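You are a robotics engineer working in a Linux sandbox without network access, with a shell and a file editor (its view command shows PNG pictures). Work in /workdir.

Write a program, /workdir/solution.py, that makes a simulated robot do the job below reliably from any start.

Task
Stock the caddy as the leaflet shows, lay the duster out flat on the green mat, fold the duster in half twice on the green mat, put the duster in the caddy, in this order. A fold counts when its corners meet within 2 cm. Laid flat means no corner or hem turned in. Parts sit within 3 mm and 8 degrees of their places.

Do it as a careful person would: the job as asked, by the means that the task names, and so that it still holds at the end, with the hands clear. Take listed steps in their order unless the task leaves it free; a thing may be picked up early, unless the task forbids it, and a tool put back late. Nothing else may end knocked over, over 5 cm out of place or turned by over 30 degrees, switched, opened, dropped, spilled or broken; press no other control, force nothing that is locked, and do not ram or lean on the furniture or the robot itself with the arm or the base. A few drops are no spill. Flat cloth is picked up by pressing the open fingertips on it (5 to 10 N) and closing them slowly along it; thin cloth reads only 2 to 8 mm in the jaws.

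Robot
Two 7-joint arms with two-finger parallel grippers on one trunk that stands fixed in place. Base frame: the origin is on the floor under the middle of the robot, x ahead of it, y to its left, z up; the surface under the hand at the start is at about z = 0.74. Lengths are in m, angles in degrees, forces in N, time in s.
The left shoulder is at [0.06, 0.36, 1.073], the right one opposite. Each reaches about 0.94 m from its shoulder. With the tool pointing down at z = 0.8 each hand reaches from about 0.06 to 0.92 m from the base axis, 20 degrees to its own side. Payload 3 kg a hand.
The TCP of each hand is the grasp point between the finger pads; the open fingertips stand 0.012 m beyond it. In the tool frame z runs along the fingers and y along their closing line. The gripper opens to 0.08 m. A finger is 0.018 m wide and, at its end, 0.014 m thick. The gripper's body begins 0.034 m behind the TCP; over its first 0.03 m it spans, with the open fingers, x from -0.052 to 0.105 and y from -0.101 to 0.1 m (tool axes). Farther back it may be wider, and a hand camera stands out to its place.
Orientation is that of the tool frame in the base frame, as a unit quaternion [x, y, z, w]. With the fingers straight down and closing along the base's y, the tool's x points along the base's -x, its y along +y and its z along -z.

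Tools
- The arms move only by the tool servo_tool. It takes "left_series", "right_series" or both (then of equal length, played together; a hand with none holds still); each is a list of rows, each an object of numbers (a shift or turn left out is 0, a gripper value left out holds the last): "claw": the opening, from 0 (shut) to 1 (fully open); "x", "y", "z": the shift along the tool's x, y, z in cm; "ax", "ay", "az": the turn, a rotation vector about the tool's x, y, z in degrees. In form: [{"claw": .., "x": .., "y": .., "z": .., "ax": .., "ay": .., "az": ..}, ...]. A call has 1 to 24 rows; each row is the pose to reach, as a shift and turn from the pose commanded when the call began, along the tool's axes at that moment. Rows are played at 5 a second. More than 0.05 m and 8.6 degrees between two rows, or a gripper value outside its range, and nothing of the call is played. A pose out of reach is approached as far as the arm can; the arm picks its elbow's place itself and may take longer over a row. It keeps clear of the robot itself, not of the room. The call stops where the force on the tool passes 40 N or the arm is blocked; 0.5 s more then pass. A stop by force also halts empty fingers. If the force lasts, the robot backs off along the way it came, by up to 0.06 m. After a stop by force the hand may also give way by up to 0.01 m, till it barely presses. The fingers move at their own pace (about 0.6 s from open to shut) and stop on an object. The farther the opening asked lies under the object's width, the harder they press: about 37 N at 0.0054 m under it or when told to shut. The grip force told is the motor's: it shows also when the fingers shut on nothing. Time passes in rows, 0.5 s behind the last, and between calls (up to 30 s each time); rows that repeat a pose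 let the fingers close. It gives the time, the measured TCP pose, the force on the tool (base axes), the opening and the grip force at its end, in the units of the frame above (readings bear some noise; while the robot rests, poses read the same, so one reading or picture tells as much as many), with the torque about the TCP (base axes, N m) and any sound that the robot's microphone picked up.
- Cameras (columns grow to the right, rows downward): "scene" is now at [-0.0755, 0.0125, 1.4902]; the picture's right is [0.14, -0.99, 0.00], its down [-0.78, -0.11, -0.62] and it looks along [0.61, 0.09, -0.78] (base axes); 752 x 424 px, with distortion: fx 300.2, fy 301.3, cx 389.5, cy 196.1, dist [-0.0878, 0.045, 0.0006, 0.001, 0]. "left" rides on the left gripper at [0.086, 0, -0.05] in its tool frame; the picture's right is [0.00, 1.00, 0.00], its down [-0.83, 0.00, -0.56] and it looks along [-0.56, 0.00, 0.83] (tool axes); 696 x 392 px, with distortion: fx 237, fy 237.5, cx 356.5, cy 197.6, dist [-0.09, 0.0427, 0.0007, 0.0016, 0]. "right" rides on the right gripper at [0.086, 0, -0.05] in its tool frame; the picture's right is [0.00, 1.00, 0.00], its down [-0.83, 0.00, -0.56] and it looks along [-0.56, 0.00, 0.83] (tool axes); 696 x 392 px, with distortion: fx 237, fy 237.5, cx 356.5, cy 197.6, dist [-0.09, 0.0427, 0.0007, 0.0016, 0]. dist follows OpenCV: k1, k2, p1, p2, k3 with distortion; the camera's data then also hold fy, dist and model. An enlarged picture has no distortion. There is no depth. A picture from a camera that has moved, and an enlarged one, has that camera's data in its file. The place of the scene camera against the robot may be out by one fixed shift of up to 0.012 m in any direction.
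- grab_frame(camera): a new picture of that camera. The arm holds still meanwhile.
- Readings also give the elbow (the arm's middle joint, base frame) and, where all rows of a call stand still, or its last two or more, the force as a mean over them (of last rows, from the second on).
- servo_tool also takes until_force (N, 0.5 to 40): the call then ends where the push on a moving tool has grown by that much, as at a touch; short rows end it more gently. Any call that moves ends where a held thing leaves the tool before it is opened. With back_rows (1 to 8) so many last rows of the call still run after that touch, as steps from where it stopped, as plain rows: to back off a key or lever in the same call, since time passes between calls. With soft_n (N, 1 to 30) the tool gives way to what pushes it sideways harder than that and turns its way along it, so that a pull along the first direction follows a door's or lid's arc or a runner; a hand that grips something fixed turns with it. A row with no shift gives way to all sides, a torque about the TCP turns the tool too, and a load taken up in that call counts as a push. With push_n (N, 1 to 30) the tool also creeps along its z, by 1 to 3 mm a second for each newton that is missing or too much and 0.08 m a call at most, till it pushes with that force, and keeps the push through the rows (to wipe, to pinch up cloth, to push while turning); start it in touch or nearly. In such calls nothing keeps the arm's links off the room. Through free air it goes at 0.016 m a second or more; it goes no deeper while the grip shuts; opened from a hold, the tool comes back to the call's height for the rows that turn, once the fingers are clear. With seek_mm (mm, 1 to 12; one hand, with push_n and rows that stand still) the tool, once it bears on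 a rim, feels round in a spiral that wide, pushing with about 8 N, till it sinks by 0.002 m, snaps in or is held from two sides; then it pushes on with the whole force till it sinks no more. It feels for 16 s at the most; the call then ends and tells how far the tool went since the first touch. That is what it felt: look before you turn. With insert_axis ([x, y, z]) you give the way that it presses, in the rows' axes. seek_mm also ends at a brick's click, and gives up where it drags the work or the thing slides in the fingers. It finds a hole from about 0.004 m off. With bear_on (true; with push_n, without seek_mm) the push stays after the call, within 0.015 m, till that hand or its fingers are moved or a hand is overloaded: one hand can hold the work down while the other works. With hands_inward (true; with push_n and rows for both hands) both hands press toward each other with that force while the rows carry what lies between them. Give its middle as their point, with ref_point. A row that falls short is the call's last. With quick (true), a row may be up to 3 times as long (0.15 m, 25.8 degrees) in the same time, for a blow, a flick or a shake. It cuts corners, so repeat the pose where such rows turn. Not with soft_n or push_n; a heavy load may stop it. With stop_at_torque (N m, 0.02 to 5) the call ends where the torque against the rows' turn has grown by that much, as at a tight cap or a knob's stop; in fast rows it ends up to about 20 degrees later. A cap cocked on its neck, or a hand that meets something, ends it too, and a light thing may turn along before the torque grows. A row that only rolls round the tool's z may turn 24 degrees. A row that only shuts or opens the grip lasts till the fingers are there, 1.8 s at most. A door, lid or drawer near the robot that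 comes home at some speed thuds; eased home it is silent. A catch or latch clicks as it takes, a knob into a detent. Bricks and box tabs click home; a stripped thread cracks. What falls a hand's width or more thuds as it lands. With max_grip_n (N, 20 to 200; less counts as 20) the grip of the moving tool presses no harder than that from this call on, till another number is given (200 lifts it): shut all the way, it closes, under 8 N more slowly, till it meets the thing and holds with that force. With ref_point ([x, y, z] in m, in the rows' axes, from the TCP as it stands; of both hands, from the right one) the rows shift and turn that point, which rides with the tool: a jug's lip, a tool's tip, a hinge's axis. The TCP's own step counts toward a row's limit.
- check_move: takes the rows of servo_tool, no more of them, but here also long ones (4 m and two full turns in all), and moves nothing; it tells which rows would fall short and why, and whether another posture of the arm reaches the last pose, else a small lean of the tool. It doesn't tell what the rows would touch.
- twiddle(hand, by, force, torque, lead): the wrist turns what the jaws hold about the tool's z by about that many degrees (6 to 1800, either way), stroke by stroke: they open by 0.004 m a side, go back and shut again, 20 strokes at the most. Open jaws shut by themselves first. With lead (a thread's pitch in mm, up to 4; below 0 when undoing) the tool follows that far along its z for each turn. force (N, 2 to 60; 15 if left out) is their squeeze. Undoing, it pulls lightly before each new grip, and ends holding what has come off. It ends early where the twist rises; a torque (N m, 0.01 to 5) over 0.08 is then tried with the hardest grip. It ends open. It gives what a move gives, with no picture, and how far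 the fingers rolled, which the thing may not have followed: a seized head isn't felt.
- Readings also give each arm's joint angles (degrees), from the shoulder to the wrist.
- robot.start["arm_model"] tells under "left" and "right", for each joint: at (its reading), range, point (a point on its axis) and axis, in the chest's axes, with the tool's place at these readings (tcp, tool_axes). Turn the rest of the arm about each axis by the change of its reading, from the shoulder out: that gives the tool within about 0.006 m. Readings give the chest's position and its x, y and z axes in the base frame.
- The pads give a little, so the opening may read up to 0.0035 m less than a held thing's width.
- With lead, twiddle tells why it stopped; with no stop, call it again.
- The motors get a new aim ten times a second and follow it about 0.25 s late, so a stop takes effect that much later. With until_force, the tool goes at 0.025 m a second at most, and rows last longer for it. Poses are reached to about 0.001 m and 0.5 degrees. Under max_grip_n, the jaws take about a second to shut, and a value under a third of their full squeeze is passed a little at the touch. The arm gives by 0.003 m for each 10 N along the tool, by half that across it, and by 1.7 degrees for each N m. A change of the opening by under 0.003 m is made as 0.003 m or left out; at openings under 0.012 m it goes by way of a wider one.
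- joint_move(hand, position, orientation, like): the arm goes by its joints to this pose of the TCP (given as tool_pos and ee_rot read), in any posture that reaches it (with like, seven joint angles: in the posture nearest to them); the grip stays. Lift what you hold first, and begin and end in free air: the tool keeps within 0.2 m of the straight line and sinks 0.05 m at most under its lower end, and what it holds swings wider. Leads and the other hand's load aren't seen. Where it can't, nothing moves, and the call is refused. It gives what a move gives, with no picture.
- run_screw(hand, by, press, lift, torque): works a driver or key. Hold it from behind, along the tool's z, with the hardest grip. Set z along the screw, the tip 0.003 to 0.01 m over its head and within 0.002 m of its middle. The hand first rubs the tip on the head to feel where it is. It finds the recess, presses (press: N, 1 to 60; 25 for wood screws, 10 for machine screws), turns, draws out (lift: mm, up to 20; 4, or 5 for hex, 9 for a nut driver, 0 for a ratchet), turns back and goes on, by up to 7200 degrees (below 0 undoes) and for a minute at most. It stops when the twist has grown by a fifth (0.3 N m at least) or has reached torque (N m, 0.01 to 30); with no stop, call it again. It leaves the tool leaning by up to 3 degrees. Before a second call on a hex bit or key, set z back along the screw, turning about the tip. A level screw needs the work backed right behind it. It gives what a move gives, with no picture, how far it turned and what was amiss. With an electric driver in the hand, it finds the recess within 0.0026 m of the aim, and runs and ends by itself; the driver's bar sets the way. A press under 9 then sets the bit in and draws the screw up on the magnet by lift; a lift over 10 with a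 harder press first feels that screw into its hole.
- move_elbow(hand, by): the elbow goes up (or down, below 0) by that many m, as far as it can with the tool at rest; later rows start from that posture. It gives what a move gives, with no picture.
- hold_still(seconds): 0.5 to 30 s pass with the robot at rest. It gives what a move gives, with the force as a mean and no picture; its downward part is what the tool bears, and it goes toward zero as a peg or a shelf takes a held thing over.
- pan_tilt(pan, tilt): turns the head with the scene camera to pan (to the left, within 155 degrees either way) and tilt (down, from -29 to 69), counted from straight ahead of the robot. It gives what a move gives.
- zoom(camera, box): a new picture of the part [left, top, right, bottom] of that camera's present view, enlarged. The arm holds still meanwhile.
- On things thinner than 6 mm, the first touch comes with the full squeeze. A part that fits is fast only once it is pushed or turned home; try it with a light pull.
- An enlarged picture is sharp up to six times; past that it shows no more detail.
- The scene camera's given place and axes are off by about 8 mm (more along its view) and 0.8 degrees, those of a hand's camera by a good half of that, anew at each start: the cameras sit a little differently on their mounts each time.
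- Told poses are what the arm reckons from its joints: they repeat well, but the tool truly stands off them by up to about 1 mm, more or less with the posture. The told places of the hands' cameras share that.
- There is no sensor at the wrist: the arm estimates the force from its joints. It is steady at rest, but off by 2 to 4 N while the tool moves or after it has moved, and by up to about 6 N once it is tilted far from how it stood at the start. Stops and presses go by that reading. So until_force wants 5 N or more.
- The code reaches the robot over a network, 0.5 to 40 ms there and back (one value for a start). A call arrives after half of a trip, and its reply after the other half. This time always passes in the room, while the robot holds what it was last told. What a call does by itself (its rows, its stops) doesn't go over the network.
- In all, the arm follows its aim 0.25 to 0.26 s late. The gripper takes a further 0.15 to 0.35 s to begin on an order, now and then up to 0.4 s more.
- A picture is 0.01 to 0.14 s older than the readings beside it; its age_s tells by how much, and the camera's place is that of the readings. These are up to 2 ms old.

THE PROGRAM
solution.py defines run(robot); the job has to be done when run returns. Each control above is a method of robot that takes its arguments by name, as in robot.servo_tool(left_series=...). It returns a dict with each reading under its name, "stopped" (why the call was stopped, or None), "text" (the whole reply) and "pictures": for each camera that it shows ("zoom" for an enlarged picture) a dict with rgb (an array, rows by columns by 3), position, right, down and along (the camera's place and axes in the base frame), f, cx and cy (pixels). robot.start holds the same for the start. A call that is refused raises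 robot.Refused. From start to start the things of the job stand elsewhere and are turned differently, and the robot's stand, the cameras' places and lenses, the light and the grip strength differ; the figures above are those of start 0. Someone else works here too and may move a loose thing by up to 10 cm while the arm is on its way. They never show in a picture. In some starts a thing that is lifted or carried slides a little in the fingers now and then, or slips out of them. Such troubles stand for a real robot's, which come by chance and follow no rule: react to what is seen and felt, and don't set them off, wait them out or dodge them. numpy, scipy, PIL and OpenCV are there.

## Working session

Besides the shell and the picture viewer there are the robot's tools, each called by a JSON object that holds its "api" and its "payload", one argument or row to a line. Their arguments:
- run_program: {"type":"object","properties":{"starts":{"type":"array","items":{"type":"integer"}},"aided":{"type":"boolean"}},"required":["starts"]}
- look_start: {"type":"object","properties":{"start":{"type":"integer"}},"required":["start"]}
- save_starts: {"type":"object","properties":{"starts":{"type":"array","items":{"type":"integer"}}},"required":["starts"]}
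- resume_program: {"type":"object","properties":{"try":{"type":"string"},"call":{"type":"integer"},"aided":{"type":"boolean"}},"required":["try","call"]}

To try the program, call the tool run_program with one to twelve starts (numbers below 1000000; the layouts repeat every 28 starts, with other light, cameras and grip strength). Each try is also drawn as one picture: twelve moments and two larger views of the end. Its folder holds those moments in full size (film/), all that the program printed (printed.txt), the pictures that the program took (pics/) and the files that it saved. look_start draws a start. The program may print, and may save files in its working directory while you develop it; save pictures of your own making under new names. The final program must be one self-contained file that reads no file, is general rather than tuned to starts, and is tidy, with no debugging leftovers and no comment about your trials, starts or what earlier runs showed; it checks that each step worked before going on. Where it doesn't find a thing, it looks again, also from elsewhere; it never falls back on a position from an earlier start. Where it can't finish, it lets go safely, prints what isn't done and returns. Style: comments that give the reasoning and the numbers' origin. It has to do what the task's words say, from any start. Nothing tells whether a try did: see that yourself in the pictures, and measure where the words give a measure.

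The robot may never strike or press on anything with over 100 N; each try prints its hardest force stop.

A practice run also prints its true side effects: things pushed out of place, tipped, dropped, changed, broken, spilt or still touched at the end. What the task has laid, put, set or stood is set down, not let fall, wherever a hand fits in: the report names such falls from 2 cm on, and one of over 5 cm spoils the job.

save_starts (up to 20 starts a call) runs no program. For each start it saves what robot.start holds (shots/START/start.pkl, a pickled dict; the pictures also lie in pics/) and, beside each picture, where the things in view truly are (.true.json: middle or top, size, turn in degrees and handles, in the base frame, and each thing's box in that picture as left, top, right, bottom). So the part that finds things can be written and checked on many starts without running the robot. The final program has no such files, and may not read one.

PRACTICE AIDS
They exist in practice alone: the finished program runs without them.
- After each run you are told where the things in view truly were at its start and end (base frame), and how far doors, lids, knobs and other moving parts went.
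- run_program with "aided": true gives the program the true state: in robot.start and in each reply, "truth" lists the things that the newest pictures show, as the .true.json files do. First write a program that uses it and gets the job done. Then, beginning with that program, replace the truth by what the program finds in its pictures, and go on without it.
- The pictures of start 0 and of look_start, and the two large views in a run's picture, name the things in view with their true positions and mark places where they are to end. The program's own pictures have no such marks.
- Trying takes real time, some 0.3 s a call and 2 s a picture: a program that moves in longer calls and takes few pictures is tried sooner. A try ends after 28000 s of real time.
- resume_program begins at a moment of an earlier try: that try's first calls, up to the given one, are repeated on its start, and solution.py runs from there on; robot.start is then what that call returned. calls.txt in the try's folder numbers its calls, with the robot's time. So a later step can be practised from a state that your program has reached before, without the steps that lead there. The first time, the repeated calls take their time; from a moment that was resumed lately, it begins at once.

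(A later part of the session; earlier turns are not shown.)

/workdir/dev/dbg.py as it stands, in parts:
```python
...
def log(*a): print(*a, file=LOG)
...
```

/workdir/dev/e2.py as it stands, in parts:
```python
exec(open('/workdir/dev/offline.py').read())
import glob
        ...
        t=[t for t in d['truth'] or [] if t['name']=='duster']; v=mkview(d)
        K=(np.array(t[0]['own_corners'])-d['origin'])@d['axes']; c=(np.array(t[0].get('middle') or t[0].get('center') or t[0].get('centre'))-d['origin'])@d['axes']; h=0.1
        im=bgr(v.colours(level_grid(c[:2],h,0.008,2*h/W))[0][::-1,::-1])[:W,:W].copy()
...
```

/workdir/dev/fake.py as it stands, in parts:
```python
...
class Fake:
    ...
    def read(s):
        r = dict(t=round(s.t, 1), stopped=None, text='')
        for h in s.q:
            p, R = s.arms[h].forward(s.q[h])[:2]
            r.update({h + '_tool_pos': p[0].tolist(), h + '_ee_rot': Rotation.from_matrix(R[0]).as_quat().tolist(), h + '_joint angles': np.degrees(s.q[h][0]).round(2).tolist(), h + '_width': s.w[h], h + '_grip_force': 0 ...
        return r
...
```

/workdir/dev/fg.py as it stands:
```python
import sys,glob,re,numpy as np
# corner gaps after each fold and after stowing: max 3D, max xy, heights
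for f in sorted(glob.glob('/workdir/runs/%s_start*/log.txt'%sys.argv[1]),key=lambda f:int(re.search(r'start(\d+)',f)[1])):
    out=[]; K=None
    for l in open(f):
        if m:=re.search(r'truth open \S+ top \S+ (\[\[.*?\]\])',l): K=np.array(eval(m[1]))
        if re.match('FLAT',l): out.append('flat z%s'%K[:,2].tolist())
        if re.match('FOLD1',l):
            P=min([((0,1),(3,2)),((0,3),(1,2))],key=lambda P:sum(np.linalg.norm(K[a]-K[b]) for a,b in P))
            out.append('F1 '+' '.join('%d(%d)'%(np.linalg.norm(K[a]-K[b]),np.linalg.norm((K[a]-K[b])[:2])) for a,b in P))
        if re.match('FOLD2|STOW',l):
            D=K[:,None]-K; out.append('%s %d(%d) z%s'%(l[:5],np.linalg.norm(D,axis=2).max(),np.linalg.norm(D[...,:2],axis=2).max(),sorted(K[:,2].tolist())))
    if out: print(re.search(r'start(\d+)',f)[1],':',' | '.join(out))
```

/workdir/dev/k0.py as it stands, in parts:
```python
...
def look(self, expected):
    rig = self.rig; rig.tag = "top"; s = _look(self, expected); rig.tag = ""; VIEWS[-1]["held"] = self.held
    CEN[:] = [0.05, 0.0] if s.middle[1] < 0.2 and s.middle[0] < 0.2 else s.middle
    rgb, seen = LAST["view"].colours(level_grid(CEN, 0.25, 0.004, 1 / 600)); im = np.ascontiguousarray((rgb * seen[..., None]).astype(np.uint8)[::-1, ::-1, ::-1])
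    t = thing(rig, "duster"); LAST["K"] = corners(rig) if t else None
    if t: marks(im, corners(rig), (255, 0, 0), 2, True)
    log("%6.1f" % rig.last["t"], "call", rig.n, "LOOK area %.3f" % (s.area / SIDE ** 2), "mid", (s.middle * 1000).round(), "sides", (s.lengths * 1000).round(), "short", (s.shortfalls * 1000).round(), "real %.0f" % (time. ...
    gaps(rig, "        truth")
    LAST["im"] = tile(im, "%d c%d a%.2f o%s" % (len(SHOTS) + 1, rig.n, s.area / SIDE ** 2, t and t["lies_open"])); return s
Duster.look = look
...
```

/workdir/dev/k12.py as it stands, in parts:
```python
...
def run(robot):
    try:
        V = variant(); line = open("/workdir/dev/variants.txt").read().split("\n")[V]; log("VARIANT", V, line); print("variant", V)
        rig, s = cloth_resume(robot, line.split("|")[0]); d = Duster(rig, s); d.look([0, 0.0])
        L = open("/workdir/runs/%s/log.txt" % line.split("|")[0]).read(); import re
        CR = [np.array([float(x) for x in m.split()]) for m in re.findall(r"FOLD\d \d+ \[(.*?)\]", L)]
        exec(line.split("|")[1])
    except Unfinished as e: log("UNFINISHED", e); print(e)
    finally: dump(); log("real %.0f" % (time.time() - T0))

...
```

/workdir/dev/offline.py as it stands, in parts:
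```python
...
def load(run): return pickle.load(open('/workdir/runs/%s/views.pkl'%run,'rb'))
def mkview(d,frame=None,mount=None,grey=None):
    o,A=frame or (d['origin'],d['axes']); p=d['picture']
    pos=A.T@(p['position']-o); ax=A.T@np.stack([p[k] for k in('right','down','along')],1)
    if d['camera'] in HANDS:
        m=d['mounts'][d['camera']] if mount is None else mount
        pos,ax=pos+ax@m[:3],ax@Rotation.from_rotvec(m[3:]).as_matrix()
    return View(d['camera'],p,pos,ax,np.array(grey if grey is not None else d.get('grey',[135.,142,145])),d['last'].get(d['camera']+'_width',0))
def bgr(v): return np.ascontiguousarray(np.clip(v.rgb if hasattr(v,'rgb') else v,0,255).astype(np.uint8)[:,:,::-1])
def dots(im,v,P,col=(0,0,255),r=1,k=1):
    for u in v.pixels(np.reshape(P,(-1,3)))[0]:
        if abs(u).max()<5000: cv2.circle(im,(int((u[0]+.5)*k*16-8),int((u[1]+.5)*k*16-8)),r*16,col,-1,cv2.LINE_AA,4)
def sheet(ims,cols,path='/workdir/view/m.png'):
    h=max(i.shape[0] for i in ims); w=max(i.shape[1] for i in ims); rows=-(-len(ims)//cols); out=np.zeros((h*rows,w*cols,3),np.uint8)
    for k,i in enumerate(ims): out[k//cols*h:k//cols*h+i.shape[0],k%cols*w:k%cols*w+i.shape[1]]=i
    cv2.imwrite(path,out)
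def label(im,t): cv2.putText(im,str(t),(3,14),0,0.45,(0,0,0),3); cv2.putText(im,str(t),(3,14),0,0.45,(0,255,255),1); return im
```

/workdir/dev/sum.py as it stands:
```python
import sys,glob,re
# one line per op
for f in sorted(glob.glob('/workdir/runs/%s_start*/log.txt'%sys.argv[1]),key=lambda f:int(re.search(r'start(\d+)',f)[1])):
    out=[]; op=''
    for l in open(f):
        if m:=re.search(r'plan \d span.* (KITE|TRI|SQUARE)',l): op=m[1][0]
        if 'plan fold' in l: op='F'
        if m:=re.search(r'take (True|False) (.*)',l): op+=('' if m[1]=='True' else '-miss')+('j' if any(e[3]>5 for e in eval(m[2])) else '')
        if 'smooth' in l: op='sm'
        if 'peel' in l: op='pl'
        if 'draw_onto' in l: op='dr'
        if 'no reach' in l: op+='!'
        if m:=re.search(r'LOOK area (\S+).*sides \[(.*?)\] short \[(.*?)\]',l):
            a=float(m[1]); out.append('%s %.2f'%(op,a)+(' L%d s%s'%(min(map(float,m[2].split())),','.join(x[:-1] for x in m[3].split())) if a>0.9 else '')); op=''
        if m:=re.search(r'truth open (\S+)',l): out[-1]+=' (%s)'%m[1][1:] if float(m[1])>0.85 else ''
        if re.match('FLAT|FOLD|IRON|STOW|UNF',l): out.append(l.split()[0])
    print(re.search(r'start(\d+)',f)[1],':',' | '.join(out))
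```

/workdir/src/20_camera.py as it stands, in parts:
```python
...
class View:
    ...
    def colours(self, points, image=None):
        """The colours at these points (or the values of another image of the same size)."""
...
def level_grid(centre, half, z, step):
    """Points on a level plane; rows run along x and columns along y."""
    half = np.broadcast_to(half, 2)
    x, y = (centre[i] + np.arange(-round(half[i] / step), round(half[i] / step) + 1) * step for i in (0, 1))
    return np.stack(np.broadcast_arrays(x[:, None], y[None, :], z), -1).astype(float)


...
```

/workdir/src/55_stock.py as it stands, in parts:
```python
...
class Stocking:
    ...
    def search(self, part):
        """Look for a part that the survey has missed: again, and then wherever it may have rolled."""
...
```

```bash
cd /workdir; python3 dev/sum.py 075; python3 dev/fg.py 075 | cut -c1-70; for s in 0 1 2 9 11 14 15 20 23; do echo "== $s $(grep VARIANT runs/075_start$s/log.txt | cut -c1-9)"; grep RESULT runs/075_start$s/log.txt | cut -c8-; done
```

```text
0 :  0.33 | K-missj 0.33 | K-missj 0.34 | K-missj 0.35 | K 0.52 | T-missj 0.51 | T 0.58 | S 0.91 L219 s1,0,0,22 (.86) | sm 1.01 L250 s1,11,4,12 (.95) | sm 1.01 L251 s1,5,4,10 (.96) | S-missj 0.99 L242 s2,5,4,8 (.94) | S 0.92 L211 s10,2,13,1 (.88) | sm 1.00 L248 s8,2,10,1 (.95) | sm 1.01 L248 s8,2,9,1 (.96) | S 1.01 L249 s1,7,5,10 (.96) | FLAT | F 0.52 | FOLD1 | F 0.26 | FOLD2 |  0.26 |  0.26 |  0.27 | STOWED |  0.27 |  0.27
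1 :  0.32 | Kj 0.52 | T 0.54 | S 0.94 L236 s15,3,5,1 (.91) | sm 0.95 L235 s10,4,4,1 (.91) | S 0.90 | sm 1.00 L247 s1,15,2,5 (.96) | sm 1.00 L250 s1,14,3,4 (.96) | S 1.00 L248 s9,1,6,4 (.95) | sm 1.00 L248 s8,1,6,4 (.95) | S 0.89 | sm 0.99 L230 s2,10,2,16 (.95) | sm 1.00 L238 s1,12,2,8 (.96) | sm 1.01 L241 s1,13,1,7 (.97) | S 1.00 L243 s10,1,5,4 (.94) | sm 1.01 L248 s5,0,4,4 (.96) | FLAT | F 0.54 | FOLD1 | F 0.27 | FOLD2 |  0.27 |  0.28 |  0.28 | STOWED |  0.28 |  0.29
2 :  0.29 | K 0.50 | T 0.53 | pl 0.46 | Sj 0.75 | S 0.85 | sm! 0.90 | sm!!! 0.92 L222 s4,4,15,26 (.88) | sm!!! 0.92 L222 s4,4,16,26 (.88) | Sj 1.02 L247 s3,18,6,6 (.96) | sm 1.03 L249 s4,8,6,6 (.97) | FLAT | F-missj 1.00 L247 s6,8,6,7 (.94) | F 0.52 | FOLD1 | F 0.27 | FOLD2 |  0.27 |  0.27 | j 0.28 | STOWED |  0.28 |  0.27
4 :  0.35 | K 0.48 | Tj 0.47 | T 0.50 | pl 0.48 | Sj 0.46 | T 0.42 | pl 0.39 | S 0.73 | Kj 0.47 | Tj 0.49 | pl 0.44 | Sj 0.81 | Sj 0.43 | Sj 0.45 | Sj 0.39 | K 0.72 | T 0.59 | S 0.52 | Sj 0.47 | K 0.45 | T 0.56 | UNFINISHED
5 :  0.34 | K 0.57 | T 0.57 | S-missj 0.54 | S 0.87 | sm 1.00 L243 s11,9,12,7 (.95) | sm 1.00 L243 s7,6,11,6 (.95) | Sj 1.00 L242 s6,9,9,12 (.95) | sm 0.98 L241 s7,7,11,12 (.94) | S 0.97 L232 s7,4,7,7 (.92) | sm 0.92 L227 s7,6,5,7 (.87) | S 0.95 L234 s4,4,1,4 (.91) | sm 0.95 L229 s1,3,9,3 (.9) | S 0.95 L229 s5,4,1,5 (.91) | sm 0.94 L229 s3,7,4,10 (.89) | S 0.95 L234 s3,4,3,4 (.91) | sm 0.97 L235 s1,3,9,2 (.92) | sm 0.97 L233 s4,7,7,8 (.92) | Sj 0.95 L232 s5,1,2,5 (.91) | sm 0.98 L229 s3,3,2,8 (.92) | S 0.95 L234 s3,4,0,1 (.91) | sm 0.92 L224 s8,4,5,1 (.88) | Sj 0.94 L215 s5,1,1,8 (.89) | sm 0.94 L218 s4,2,1,10 (.9) | S 0.95 L233 s4,2,1,1 (.91) | sm 0.92 L226 s0,2,5,3 (.88) | Sj 0.93 L216 s5,1,2,8 (.89) | sm! 0.95 L227 s4,1,3,11 (.91) | sm!! 0.96 L227 s4,5,0,9 (.92) | S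 0.92 L223 s8,8,1,4 (.86) | sm! 0.88 | S 0.94 L230 s5,2,5,1 (.91) | sm 0.93 L222 s17,1,8,2 (.89) | S 0.94 L233 s6,14,2,3 (.88) | sm 0.93 L234 s3,13,1,4 (.88) | S 0.94 L220 s15,0,4,8 (.9) | UNFINISHED
7 :  0.34 | K 0.35 | K 0.45 | T 0.43 | pl 0.38 | S 0.60 | S 0.93 L203 s6,1,14,4 (.88) | sm 1.01 L249 s1,30,4,3 (.95) | sm 1.01 L249 s2,34,4,3 (.97) | S 1.01 L251 s26,3,10,1 (.96) | sm 1.03 L251 s12,3,4,0 (.98) | sm 1.03 L251 s12,2,4,1 (.98) | Sj 1.02 L252 s3,11,3,5 (.96) | sm 1.02 L252 s2,4,3,5 (.97) | FLAT | F 0.52 | FOLD1 | UNFINISHED
9 :  0.34 | K 0.52 | T 0.50 | pl 0.46 | S 0.40 | S 0.35 | K 0.54 | T 0.51 | pl 0.51 | Sj 0.97 L240 s7,8,9,3 (.92) | sm 0.96 L233 s4,5,3,8 (.91) | S 0.90 | sm 0.93 L227 s9,3,13,11 (.88) | sm!!! 0.95 L226 s10,2,12,10 (.9) | S 1.01 L248 s9,4,9,9 (.95) | FLAT | F 0.52 | FOLD1 | Fj 0.26 | FOLD2 |  0.26 |  0.26 |  0.27 | STOWED |  0.27 |  0.27
11 :  0.35 | K 0.56 | T 0.57 | Sj 0.56 | S 1.01 L252 s1,8,0,16 (.96) | sm 1.02 L252 s2,8,0,11 (.97) | sm 1.02 L251 s2,8,0,11 (.97) | S 1.03 L251 s4,2,9,1 (.98) | FLAT | F 0.52 | FOLD1 | Fj 0.26 | FOLD2 |  0.26 |  0.26 | j 0.27 | STOWED |  0.27 |  0.27
14 :  0.38 | K 0.50 | T 0.59 | S 0.90 L215 s13,2,3,2 (.86) | sm 1.02 L252 s6,4,4,1 (.97) | dr 1.04 L250 s6,2,4,2 (.98) | FLAT | F 0.53 | FOLD1 | F 0.26 | FOLD2 |  0.26 |  0.27 | j 0.27 | STOWED |  0.28 |  0.28
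15 :  0.30 | K 0.41 | Tj 0.45 | pl 0.41 | S 1.02 L251 s1,6,1,3 (.97) | dr 1.02 L246 s3,6,1,4 (.97) | FLAT | F 0.52 | FOLD1 | F 0.26 | FOLD2 |  0.26 |  0.26 | j 0.27 | STOWED |  0.27 |  0.27
20 :  0.34 | K 0.59 | T 0.53 | pl 0.45 | S 0.88 | sm 0.82 | Sj 0.66 | S-missj 0.65 | T 0.52 | pl 0.50 | S 0.80 | Sj 1.02 L251 s1,3,3,6 (.96) | FLAT | F 0.53 | FOLD1 | F 0.26 | FOLD2 |  0.27 |  0.27 | j 0.27 | STOWED |  0.27 |  0.27
23 :  0.30 | K 0.48 | T 0.49 | pl 0.43 | S 0.47 | T 0.48 | pl 0.46 | S 1.02 L251 s3,7,4,1 (.96) | dr 1.01 L250 s5,7,3,1 (.96) | FLAT | F 0.52 | FOLD1 | F 0.26 | FOLD2 |  0.26 |  0.26 | j 0.27 | STOWED |  0.27 |  0.27
0 : flat z[15, 19, 6, 3] | F1 12(5) 22(14) | FOLD2 23(17) z[11, 12, 15
1 : flat z[5, 18, 7, 3] | F1 20(7) 39(39) | FOLD2 53(53) z[3, 15, 16, 
2 : flat z[3, 5, 18, 22] | F1 9(9) 29(20) | FOLD2 31(18) z[3, 12, 21, 
7 : flat z[7, 9, 19, 10] | F1 9(5) 18(2)
9 : flat z[19, 19, 6, 15] | F1 12(4) 27(25) | FOLD2 47(42) z[10, 13, 1
11 : flat z[11, 16, 9, 9] | F1 20(7) 12(6) | FOLD2 28(21) z[3, 14, 14,
14 : flat z[3, 6, 5, 15] | F1 6(3) 8(3) | FOLD2 29(6) z[3, 10, 16, 32]
15 : flat z[3, 8, 5, 4] | F1 3(2) 76(76) | FOLD2 75(75) z[3, 5, 6, 10]
20 : flat z[8, 6, 9, 8] | F1 12(12) 7(5) | FOLD2 64(51) z[3, 3, 4, 41]
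23 : flat z[3, 3, 18, 19] | F1 6(6) 1(1) | FOLD2 41(32) z[3, 3, 20, 29
== 0 VARIANT 1
fold2 gap 23 (17) (0,0,z11) (-9,-3,z15) (0,5,z12) (5,4,z31) mid [35. 67.]
fold2+drag gap 18 (15) (0,0,z10) (-9,-4,z12) (-9,4,z14) (4,-1,z23) mid [34. 67.]
fold2+skim gap 17 (13) (0,0,z6) (-11,-6,z7) (-11,0,z10) (1,-4,z18) mid [34. 67.]
stow gap 17 (12) (0,0,z12) (-1,-11,z10) (-6,0,z16) (1,0,z24) mid [-31. 308.]
stow+drag gap 15 (14) (0,0,z13) (-1,-12,z10) (-8,-8,z11) (0,-14,z20) mid [-28. 310.]
stow+skim gap 15 (14) (0,0,z12) (-1,-12,z9) (-8,-8,z10) (0,-14,z18) mid [-29. 310.]
== 1 VARIANT 1
fold2 gap 53 (53) (0,0,z3) (-12,0,z16) (-24,-1,z21) (26,13,z15) mid [-29. -61.]
fold2+drag gap 51 (51) (0,0,z3) (-11,-3,z13) (-23,-4,z19) (25,8,z13) mid [-32. -65.]
fold2+skim gap 50 (50) (0,0,z2) (-11,-4,z13) (-25,-7,z14) (23,6,z9) mid [-30. -68.]
stow gap 51 (50) (0,0,z7) (-12,4,z19) (-23,2,z21) (24,18,z11) mid [-33. 298.]
stow+drag gap 51 (51) (0,0,z7) (-11,2,z19) (-23,0,z21) (26,12,z12) mid [-33. 297.]
stow+skim gap 52 (51) (0,0,z7) (-12,1,z18) (-24,0,z19) (25,13,z12) mid [-33. 297.]
== 2 VARIANT 0
fold2 gap 31 (18) (0,0,z3) (-11,-14,z21) (-11,3,z12) (-11,-2,z32) mid [-24. -67.]
fold2+skim gap 28 (24) (0,0,z2) (-15,-18,z13) (-11,-1,z8) (-12,-17,z20) mid [-25. -70.]
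fold2+drag gap 29 (24) (0,0,z2) (-15,-18,z12) (-11,-2,z8) (-12,-20,z19) mid [-26. -71.]
stow gap 22 (11) (0,0,z7) (0,0,z17) (0,11,z16) (0,0,z29) mid [-28. 304.]
stow+skim gap 18 (12) (0,0,z7) (-1,-1,z15) (0,9,z12) (0,-2,z25) mid [-30. 304.]
stow+drag gap 21 (19) (0,0,z7) (-2,-2,z12) (0,6,z11) (1,-11,z22) mid [-31. 299.]
== 9 VARIANT 1
fold2 gap 47 (42) (0,0,z10) (0,-5,z18) (0,6,z13) (24,31,z38) mid [ -4. -49.]
fold2+drag gap 41 (34) (0,0,z10) (0,-6,z16) (0,4,z13) (21,23,z39) mid [ -4. -50.]
fold2+skim gap 22 (20) (0,0,z9) (-1,-8,z10) (-3,4,z8) (8,-10,z17) mid [ -4. -51.]
stow gap 17 (14) (0,0,z13) (-2,-6,z14) (-5,2,z11) (4,-5,z21) mid [-28. 310.]
stow+drag gap 20 (16) (0,0,z13) (-1,-6,z13) (-5,0,z10) (5,-11,z21) mid [-29. 309.]
stow+skim gap 20 (17) (0,0,z12) (0,-4,z12) (-4,0,z9) (6,-11,z20) mid [-29. 309.]
== 11 VARIANT 1
fold2 gap 28 (21) (0,0,z3) (0,6,z14) (3,2,z14) (10,18,z22) mid [-11. -64.]
fold2+drag gap 22 (14) (0,0,z3) (0,3,z11) (1,0,z13) (9,10,z21) mid [-13. -64.]
fold2+skim gap 16 (8) (0,0,z3) (-1,2,z9) (0,-1,z11) (5,4,z18) mid [-12. -64.]
stow gap 19 (11) (0,0,z7) (0,1,z14) (0,-3,z16) (9,1,z24) mid [-29. 308.]
stow+drag gap 21 (14) (0,0,z7) (0,0,z12) (0,-4,z14) (13,-4,z23) mid [-30. 308.]
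stow+skim gap 19 (14) (0,0,z7) (0,0,z11) (-1,-4,z13) (12,-4,z22) mid [-29. 308.]
== 14 VARIANT 1
fold2 gap 29 (6) (0,0,z3) (-1,2,z10) (1,0,z16) (4,4,z32) mid [ 38. -61.]
fold2+drag gap 29 (7) (0,0,z3) (-1,2,z10) (2,0,z16) (5,2,z32) mid [ 37. -63.]
fold2+skim gap 18 (8) (0,0,z3) (-1,3,z7) (1,0,z15) (3,-2,z21) mid [ 37. -62.]
stow gap 20 (2) (0,0,z7) (-1,1,z10) (0,1,z17) (0,0,z27) mid [-31. 312.]
stow+drag gap 23 (12) (0,0,z7) (-2,1,z9) (0,-6,z16) (1,-9,z28) mid [-30. 307.]
stow+skim gap 22 (13) (0,0,z7) (-2,1,z9) (0,-5,z16) (0,-10,z27) mid [-30. 307.]
== 15 VARIANT 0
fold2 gap 75 (75) (0,0,z3) (-52,-50,z5) (-49,-50,z6) (-54,-36,z10) mid [  1. -57.]
fold2+skim gap 75 (75) (0,0,z2) (-52,-50,z4) (-50,-50,z5) (-53,-41,z6) mid [  2. -59.]
fold2+drag gap 76 (76) (0,0,z3) (-52,-50,z3) (-49,-54,z3) (-51,-52,z5) mid [  1. -60.]
stow gap 10 (10) (0,0,z9) (-8,1,z7) (-8,0,z8) (-10,3,z11) mid [-28. 311.]
stow+skim gap 11 (11) (0,0,z9) (-8,1,z7) (-8,0,z8) (-11,3,z10) mid [-30. 312.]
stow+drag gap 10 (10) (0,0,z7) (-8,0,z7) (-7,-4,z7) (-8,-6,z9) mid [-30. 306.]
== 20 VARIANT 0
fold2 gap 64 (51) (0,0,z3) (-2,8,z3) (-1,9,z4) (28,43,z41) mid [  3. -60.]
fold2+skim gap 23 (22) (0,0,z3) (0,7,z4) (-3,-6,z3) (0,-15,z13) mid [  3. -73.]
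fold2+drag gap 33 (32) (0,0,z3) (-1,7,z3) (-1,-15,z3) (4,-24,z13) mid [  2. -78.]
stow gap 25 (25) (0,0,z7) (0,2,z8) (-7,0,z7) (10,-17,z12) mid [-30. 317.]
stow+skim gap 28 (28) (0,0,z7) (0,2,z8) (-8,-1,z7) (14,-18,z7) mid [-32. 315.]
stow+drag gap 36 (36) (0,0,z7) (0,2,z7) (-8,-2,z7) (14,-31,z7) mid [-29. 310.]
== 23 VARIANT 0
fold2 gap 41 (32) (0,0,z3) (1,2,z3) (2,0,z20) (8,31,z29) mid [ 24. -92.]
fold2+skim gap 21 (8) (0,0,z3) (0,-1,z3) (0,-4,z13) (3,-8,z22) mid [ 23. -94.]
fold2+drag gap 27 (19) (0,0,z3) (0,-2,z3) (0,-7,z11) (7,-17,z23) mid [ 23. -99.]
stow gap 29 (24) (0,0,z7) (-1,3,z7) (0,-8,z13) (8,-18,z24) mid [-30. 309.]
stow+skim gap 30 (25) (0,0,z7) (-1,3,z7) (0,-8,z13) (8,-19,z23) mid [-30. 311.]
stow+drag gap 32 (28) (0,0,z7) (-2,2,z7) (0,-9,z13) (8,-23,z21) mid [-29. 310.]
```

```bash
cd /workdir; python3 dev/zv.py 270 4:16 075_start5; python3 - <<'E'
import cv2,numpy as np
a=cv2.imread('/workdir/view/m.png'); w=a.shape[1]//2
cv2.imwrite('/workdir/view/a.png',np.vstack([a[:,:w],a[:,w:]]))
E
grep -n "call [0-9]* servo\|take\|plan \|LOOK" runs/075_start5/log.txt | cut -c1-200 | sed -n 8,45p
```

```text
23:        plan 2 span 0.216->0.323 SQUARE cost 4.2 (168, [0.0, 0.0], 2.0) cpu 5.1
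27: 227.0 call 90 take False [('right', [-25.0, -68.0], 'slide', 40.4), ('left', [181.0, -6.0], 'slide', 40.0)]
28: 237.2 call 95 LOOK area 0.538 mid [36. 22.] sides [133. 171. 335. 192.] short [12. 28. 16. 15.] real 367
31:        plan 2 span 0.177->0.323 SQUARE cost 0.2 (-12, [0.0, -0.009], 3.4) cpu 3.2
34: 277.8 call 107 take True [('right', [-11.0, -44.0], 'slide', 2.0), ('left', [-51.0, 128.0], 'slide', 2.0)]
35:   call 109 servo_tool | stopped in row 7 (left hand): the force on the tool changed by as much as was asked; the commanded pose now lies on the row's line, as far along as th [('left', [-151.0, 12
37: 314.9 call 121 LOOK area 0.872 mid [ -3. -15.] sides [221. 255. 213. 252.] short [12.  7. 11.  5.] real 503
40: 433.9 call 161 LOOK area 1.003 mid [ 23. -18.] sides [262. 245. 243. 258.] short [11.  9. 12.  7.] real 650
43: 569.4 call 206 LOOK area 1.005 mid [ 43. -18.] sides [263. 246. 243. 256.] short [ 7.  6. 11.  6.] real 798
45:        plan 2 span 0.186->0.186 SQUARE cost 0.1 (-12, [0.0, 0.0], 2.8) cpu 4.1
48: 613.3 call 221 take True [('left', [-36.0, 93.0], 'slide', 7.2), ('right', [-72.0, -90.0], 'slide', 2.0)]
49:   call 222 servo_tool | stopped in row 1 (right hand): the force on the tool passed its limit at 40 N (the readings are from after the stop); the commanded pose is now the me [('left', [-36.0, 93.
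50:   call 223 servo_tool | stopped in row 1 (right hand): the force on the tool changed by as much as was asked; the commanded pose now lies on the row's line, as far along as t [('left', [-36.0, 93.
52: 642.0 call 235 LOOK area 0.997 mid [-7. -3.] sides [258. 259. 247. 242.] short [ 6.  9.  9. 12.] real 927
55: 705.5 call 261 LOOK area 0.983 mid [-15.   8.] sides [252. 259. 248. 241.] short [ 7.  7. 11. 12.] real 979
57:        plan 2 span 0.171->0.186 SQUARE cost 0.1 (-12, [0.0, 0.0], 2.8) cpu 4.0
59:   call 272 servo_tool | stopped in row 1 (right hand): the force on the tool passed its limit at 40 N (the readings are from after the stop); the commanded pose is now the me [('right', [-135.0, -
61: 738.1 call 272 take True [('left', [-94.0, 107.0], 'slide', 2.4), ('right', [-135.0, -59.0], 'slide', 2.0)]
62:   call 274 servo_tool | stopped in row 4 (right hand): the force on the tool changed by as much as was asked; the commanded pose now lies on the row's line, as far along as t [('left', [-152.0, 12
64: 767.2 call 285 LOOK area 0.968 mid [-2.  7.] sides [251. 232. 247. 260.] short [7. 4. 7. 7.] real 1092
67: 817.9 call 303 LOOK area 0.923 mid [33. 42.] sides [252. 227. 245. 239.] short [7. 6. 5. 7.] real 1141
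69:        plan 2 span 0.168->0.186 SQUARE cost 0.1 (-12, [0.0, 0.0], 2.8) cpu 4.3
70:   call 314 servo_tool | stopped in row 1 (left hand): the force on the tool passed its limit at 40 N (the readings are from after the stop); the commanded pose is now the mea [('left', [-55.0, 131
73: 862.8 call 317 take True [('left', [-55.0, 131.0], 'slide', 2.0), ('right', [-69.0, -36.0], 'slide', 2.0)]
74:   call 319 servo_tool | stopped in row 5 (right hand): the force on the tool changed by as much as was asked; the commanded pose now lies on the row's line, as far along as t [('left', [-153.0, 12
76: 893.3 call 330 LOOK area 0.952 mid [-7.  5.] sides [249. 258. 234. 236.] short [4. 4. 1. 4.] real 1244
79: 960.8 call 356 LOOK area 0.949 mid [-36.  23.] sides [235. 263. 252. 229.] short [1. 3. 9. 3.] real 1298
81:        plan 2 span 0.159->0.186 SQUARE cost 0.8 (-12, [0.0, 0.0], 2.8) cpu 4.1
83:   call 367 servo_tool | stopped in row 7 (right hand): the held thing left the tool; the commanded pose is now the measured one [('right', [-136.0, -58.0, 16.0], [-1.0, -0.0, 2.0])]
85: 995.7 call 368 take True [('left', [-126.0, 101.0], 'slide', 2.4), ('right', [-137.0, -58.0], 'slide', 1.6)]
86:   call 370 servo_tool | stopped in row 4 (left hand): the force on the tool changed by as much as was asked; the commanded pose now lies on the row's line, as far along as th [('left', [-154.0, 11
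88:1026.7 call 382 LOOK area 0.953 mid [ 4. 11.] sides [249. 229. 243. 258.] short [5. 4. 1. 5.] real 1423
91:1118.2 call 414 LOOK area 0.940 mid [36. 64.] sides [247. 229. 250. 246.] short [ 3.  7.  4. 10.] real 1528
93:        plan 2 span 0.176->0.186 SQUARE cost 0.1 (-12, [0.0, 0.0], 2.8) cpu 4.2
94:   call 423 servo_tool | stopped in row 1 (left hand): the force on the tool passed its limit at 40 N (the readings are from after the stop); the commanded pose is now the mea [('left', [-57.0, 159
97:1152.2 call 426 take True [('left', [-57.0, 158.0], 'slide', 2.0), ('right', [-61.0, -17.0], 'slide', 2.0)]
98:   call 428 servo_tool | stopped in row 3 (left hand): the force on the tool changed by as much as was asked; the commanded pose now lies on the row's line, as far along as th [('left', [-152.0, 12
100:1183.2 call 440 LOOK area 0.951 mid [-7. -1.] sides [248. 260. 235. 234.] short [3. 4. 3. 4.] real 1671
```

View /workdir/view/a.png

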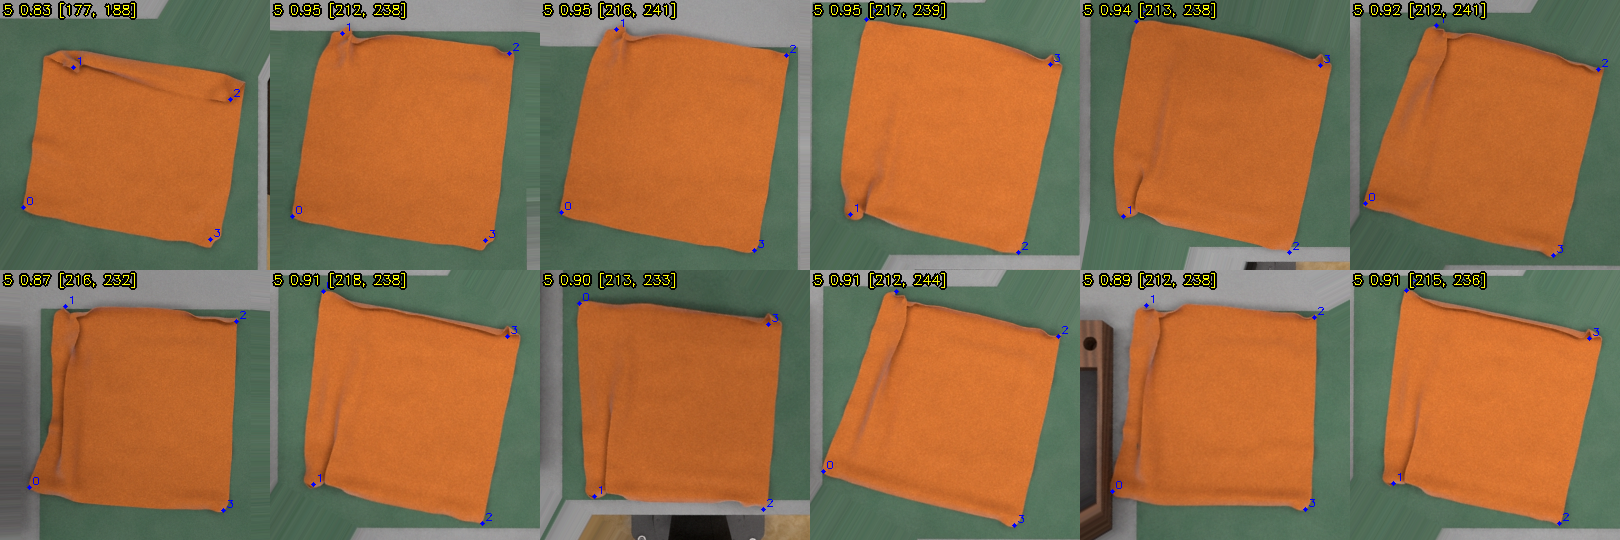

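```bash
cd /workdir; cat > dev/fz.py <<'E'
import sys,re,glob,numpy as np
for f in sorted(glob.glob('/workdir/runs/%s_start*/log.txt'%sys.argv[1]),key=lambda s:int(re.search(r'start(\d+)',s)[1])):
    K=None; st={}; o=None
    for l in open(f):
        m=re.search(r'truth open .*?(\[\[.*?\]\])',l)
        if m: K=np.array(eval(m[1]))
        m=re.match(r'(FLAT|FOLD1|FOLD2|STROKED|STOWED) ',l)
        if m: st[m[1]]=K
        if l.startswith('ORDER'): o=eval(l[6:])
    if o: print(re.search(r'start(\d+)',f)[1].rjust(3),o,'  '.join('%s %s'%(k,v[o,2]) for k,v in st.items()))
E
python3 dev/fz.py 075; cat > dev/fv.py <<'E'
exec(open('/workdir/dev/offline.py').read())
# views from FLAT on: fv.py size count run...
import re
W=int(sys.argv[1]); N=int(sys.argv[2]); ims=[]
for run in sys.argv[3:]:
    L=open('/workdir/runs/%s/log.txt'%run).read(); k=L[:L.index('\nFLAT')].count('LOOK area')-1
    V=[d for d in load(run) if 'held' in d][k:k+N]
    for d in V+[None]*(N-len(V)):
        if d is None: ims.append(np.zeros((W,W,3),np.uint8)); continue
        t=[t for t in d['truth'] or [] if t['name']=='duster']; v=mkview(d)
        K=(np.array(t[0]['own_corners'])-d['origin'])@d['axes']; c=(np.array(t[0].get('middle') or t[0].get('center') or t[0].get('centre'))-d['origin'])@d['axes']; h=0.17 if t[0]['lies_open']>0.33 else 0.1
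        im=bgr(v.colours(level_grid(c[:2],h,0.006,2*h/W))[0][::-1,::-1])[:W,:W].copy()
        for i,k in enumerate(K):
            u=(int((h-(k[1]-c[1]))/(2*h)*W),int((h-(k[0]-c[0]))/(2*h)*W)); cv2.circle(im,u,2,(255,0,0),-1); cv2.putText(im,'%d:%d'%(i,1000*k[2]),(u[0]+3,u[1]-3-9*(i%2)),0,.35,(255,0,0),1)
        ims.append(label(im,run[9:]))
sheet(ims,N)
E
python3 dev/fv.py 330 5 075_start1 075_start15 075_start9
```

```text
  0 [3, 0, 1, 2] FLAT [ 3 15 19  6]  FOLD1 [11 22 23  6]  FOLD2 [11 15 12 31]  STROKED [ 6  7 10 18]  STOWED [12 10 16 24]
  1 [0, 1, 2, 3] FLAT [ 5 18  7  3]  FOLD1 [ 8 27 10 15]  FOLD2 [ 3 16 21 15]  STROKED [ 2 13 14  9]  STOWED [ 7 19 21 11]
  2 [3, 2, 1, 0] FLAT [22 18  5  3]  FOLD1 [ 3 24  7  5]  FOLD2 [ 3 21 12 32]  STROKED [ 2 12  8 19]  STOWED [ 7 17 16 29]
  9 [3, 0, 1, 2] FLAT [15 19 19  6]  FOLD1 [12 24 24 12]  FOLD2 [10 18 13 38]  STROKED [ 9 10  8 17]  STOWED [13 14 11 21]
 11 [2, 1, 0, 3] FLAT [ 9 16 11  9]  FOLD1 [ 3 14 26  7]  FOLD2 [ 3 14 14 22]  STROKED [ 3  9 11 18]  STOWED [ 7 14 16 24]
 14 [3, 2, 1, 0] FLAT [15  5  6  3]  FOLD1 [ 3 11  8  3]  FOLD2 [ 3 10 16 32]  STROKED [ 3  7 15 21]  STOWED [ 7 10 17 27]
 15 [3, 2, 1, 0] FLAT [4 5 8 3]  FOLD1 [ 3  6 10  7]  FOLD2 [ 3  5  6 10]  STROKED [3 3 3 5]  STOWED [ 9  7  8 11]
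 20 [2, 3, 0, 1] FLAT [9 8 8 6]  FOLD1 [ 5 10 15 12]  FOLD2 [ 3  3  4 41]  STROKED [ 3  3  3 13]  STOWED [ 7  8  7 12]
 23 [2, 1, 0, 3] FLAT [18  3  3 19]  FOLD1 [3 4 3 3]  FOLD2 [ 3  3 20 29]  STROKED [ 3  3 11 23]  STOWED [ 7  7 13 24]
```

View /workdir/view/m.png

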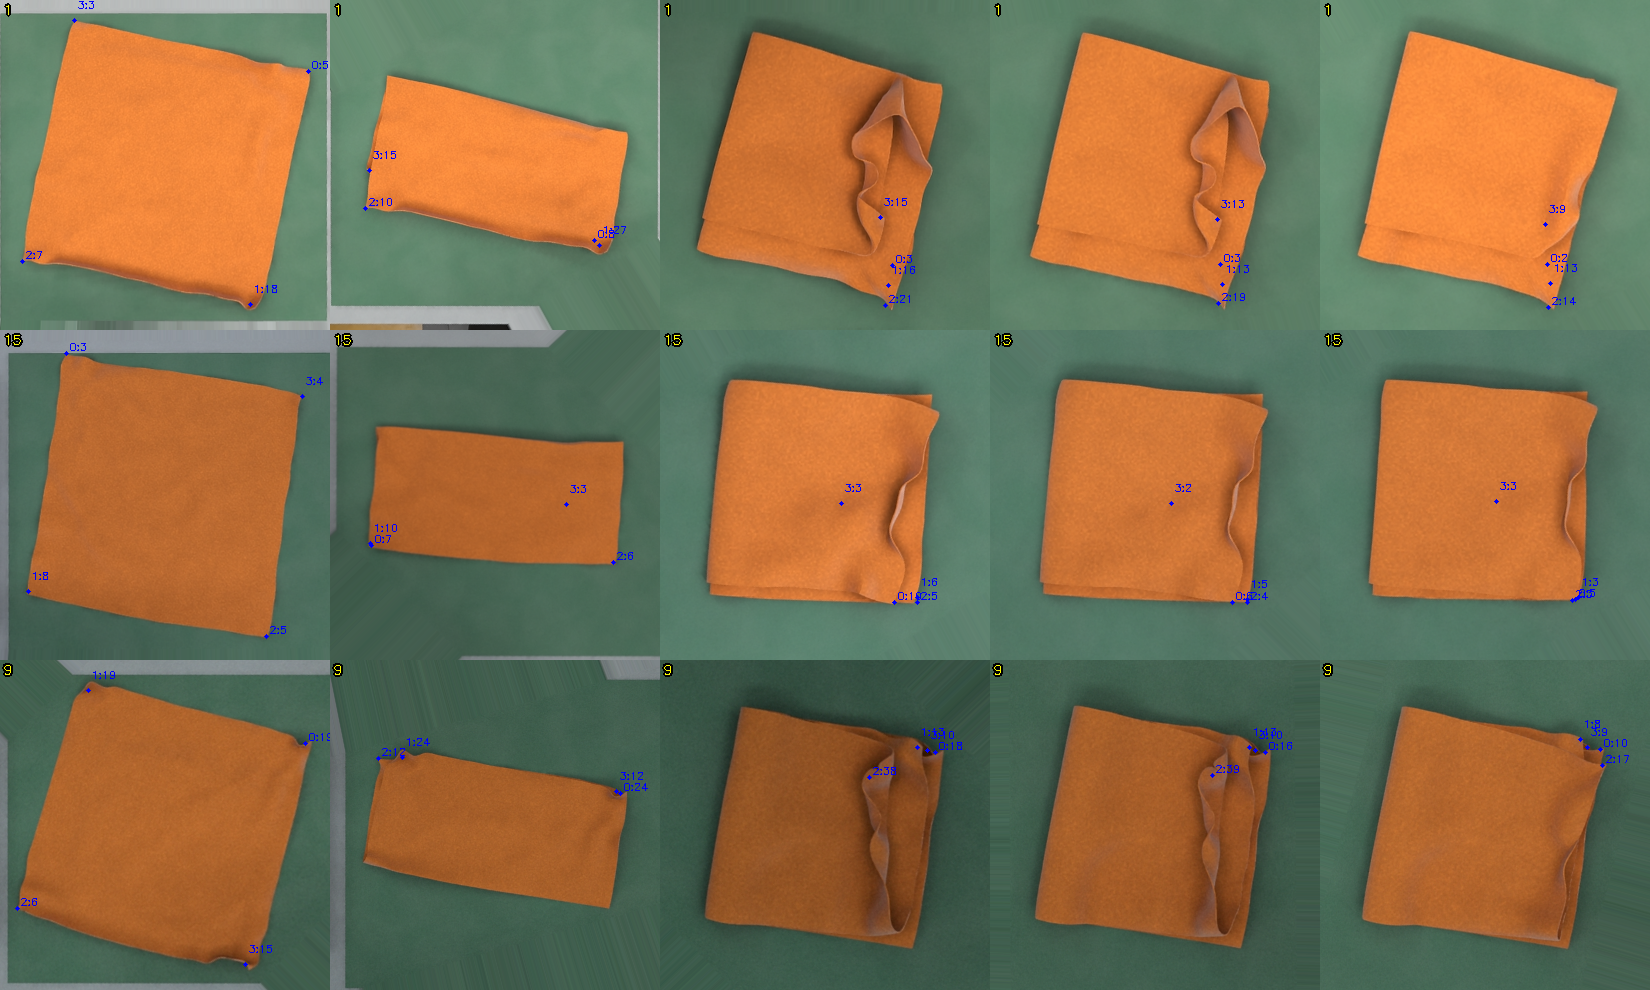

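```bash
cd /workdir; cat > dev/nv.py <<'E'
exec(open('/workdir/dev/offline.py').read())
W=int(sys.argv[1]); tag=sys.argv[2]; ims=[]
for run in sys.argv[3:]:
    d=[d for d in load(run) if 'creases' in d and tag in d['tag']][0]; v=mkview(d)
    t=[t for t in d['truth'] or [] if t['name']=='duster']; K=(np.array(t[0]['own_corners'])-d['origin'])@d['axes']
    im=bgr(v); dots(im,v,K,(255,0,0),2); s=W/max(im.shape[:2]); ims.append(label(cv2.resize(im,None,fx=s,fy=s,interpolation=cv2.INTER_AREA),'%s %s'%(run[9:],im.shape[:2])))
sheet(ims,1700//W)
E
python3 dev/nv.py 420 stow 075_start{0,1,2,9,11,15,20,23}; grep -h "^FOLD1\|^FLAT" runs/075_start{14,23,11,20,15,7}/log.txt; grep "plan fold" runs/075_start7/log.txt | head -3
```

```text
FLAT 139
FOLD1 165 [-0.9925 -0.1224]
FLAT 185
FOLD1 211 [-0.995   0.0997]
FLAT 158
FOLD1 181 [ 0.9894 -0.1455]
FLAT 267
FOLD1 294 [-0.996   0.0891]
FLAT 115
FOLD1 140 [ 0.9881 -0.1535]
FLAT 268
FOLD1 291 [-0.9649  0.2627]
        plan fold [([-0.3, -1.0], 5.3, -3.0), ([1.0, -0.3], 0.3, -0.8), ([0.3, 1.0], 5.6, -3.1), ([-1.0, 0.3], 0.3, -4.3)]
        plan fold [([-0.3, -1.0], 11.4, -1.0), ([0.3, 1.0], 7.9, -4.9)]
        plan fold [([-0.3, -1.0], 11.4, -1.0), ([0.3, 1.0], 7.9, -4.9)]
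```

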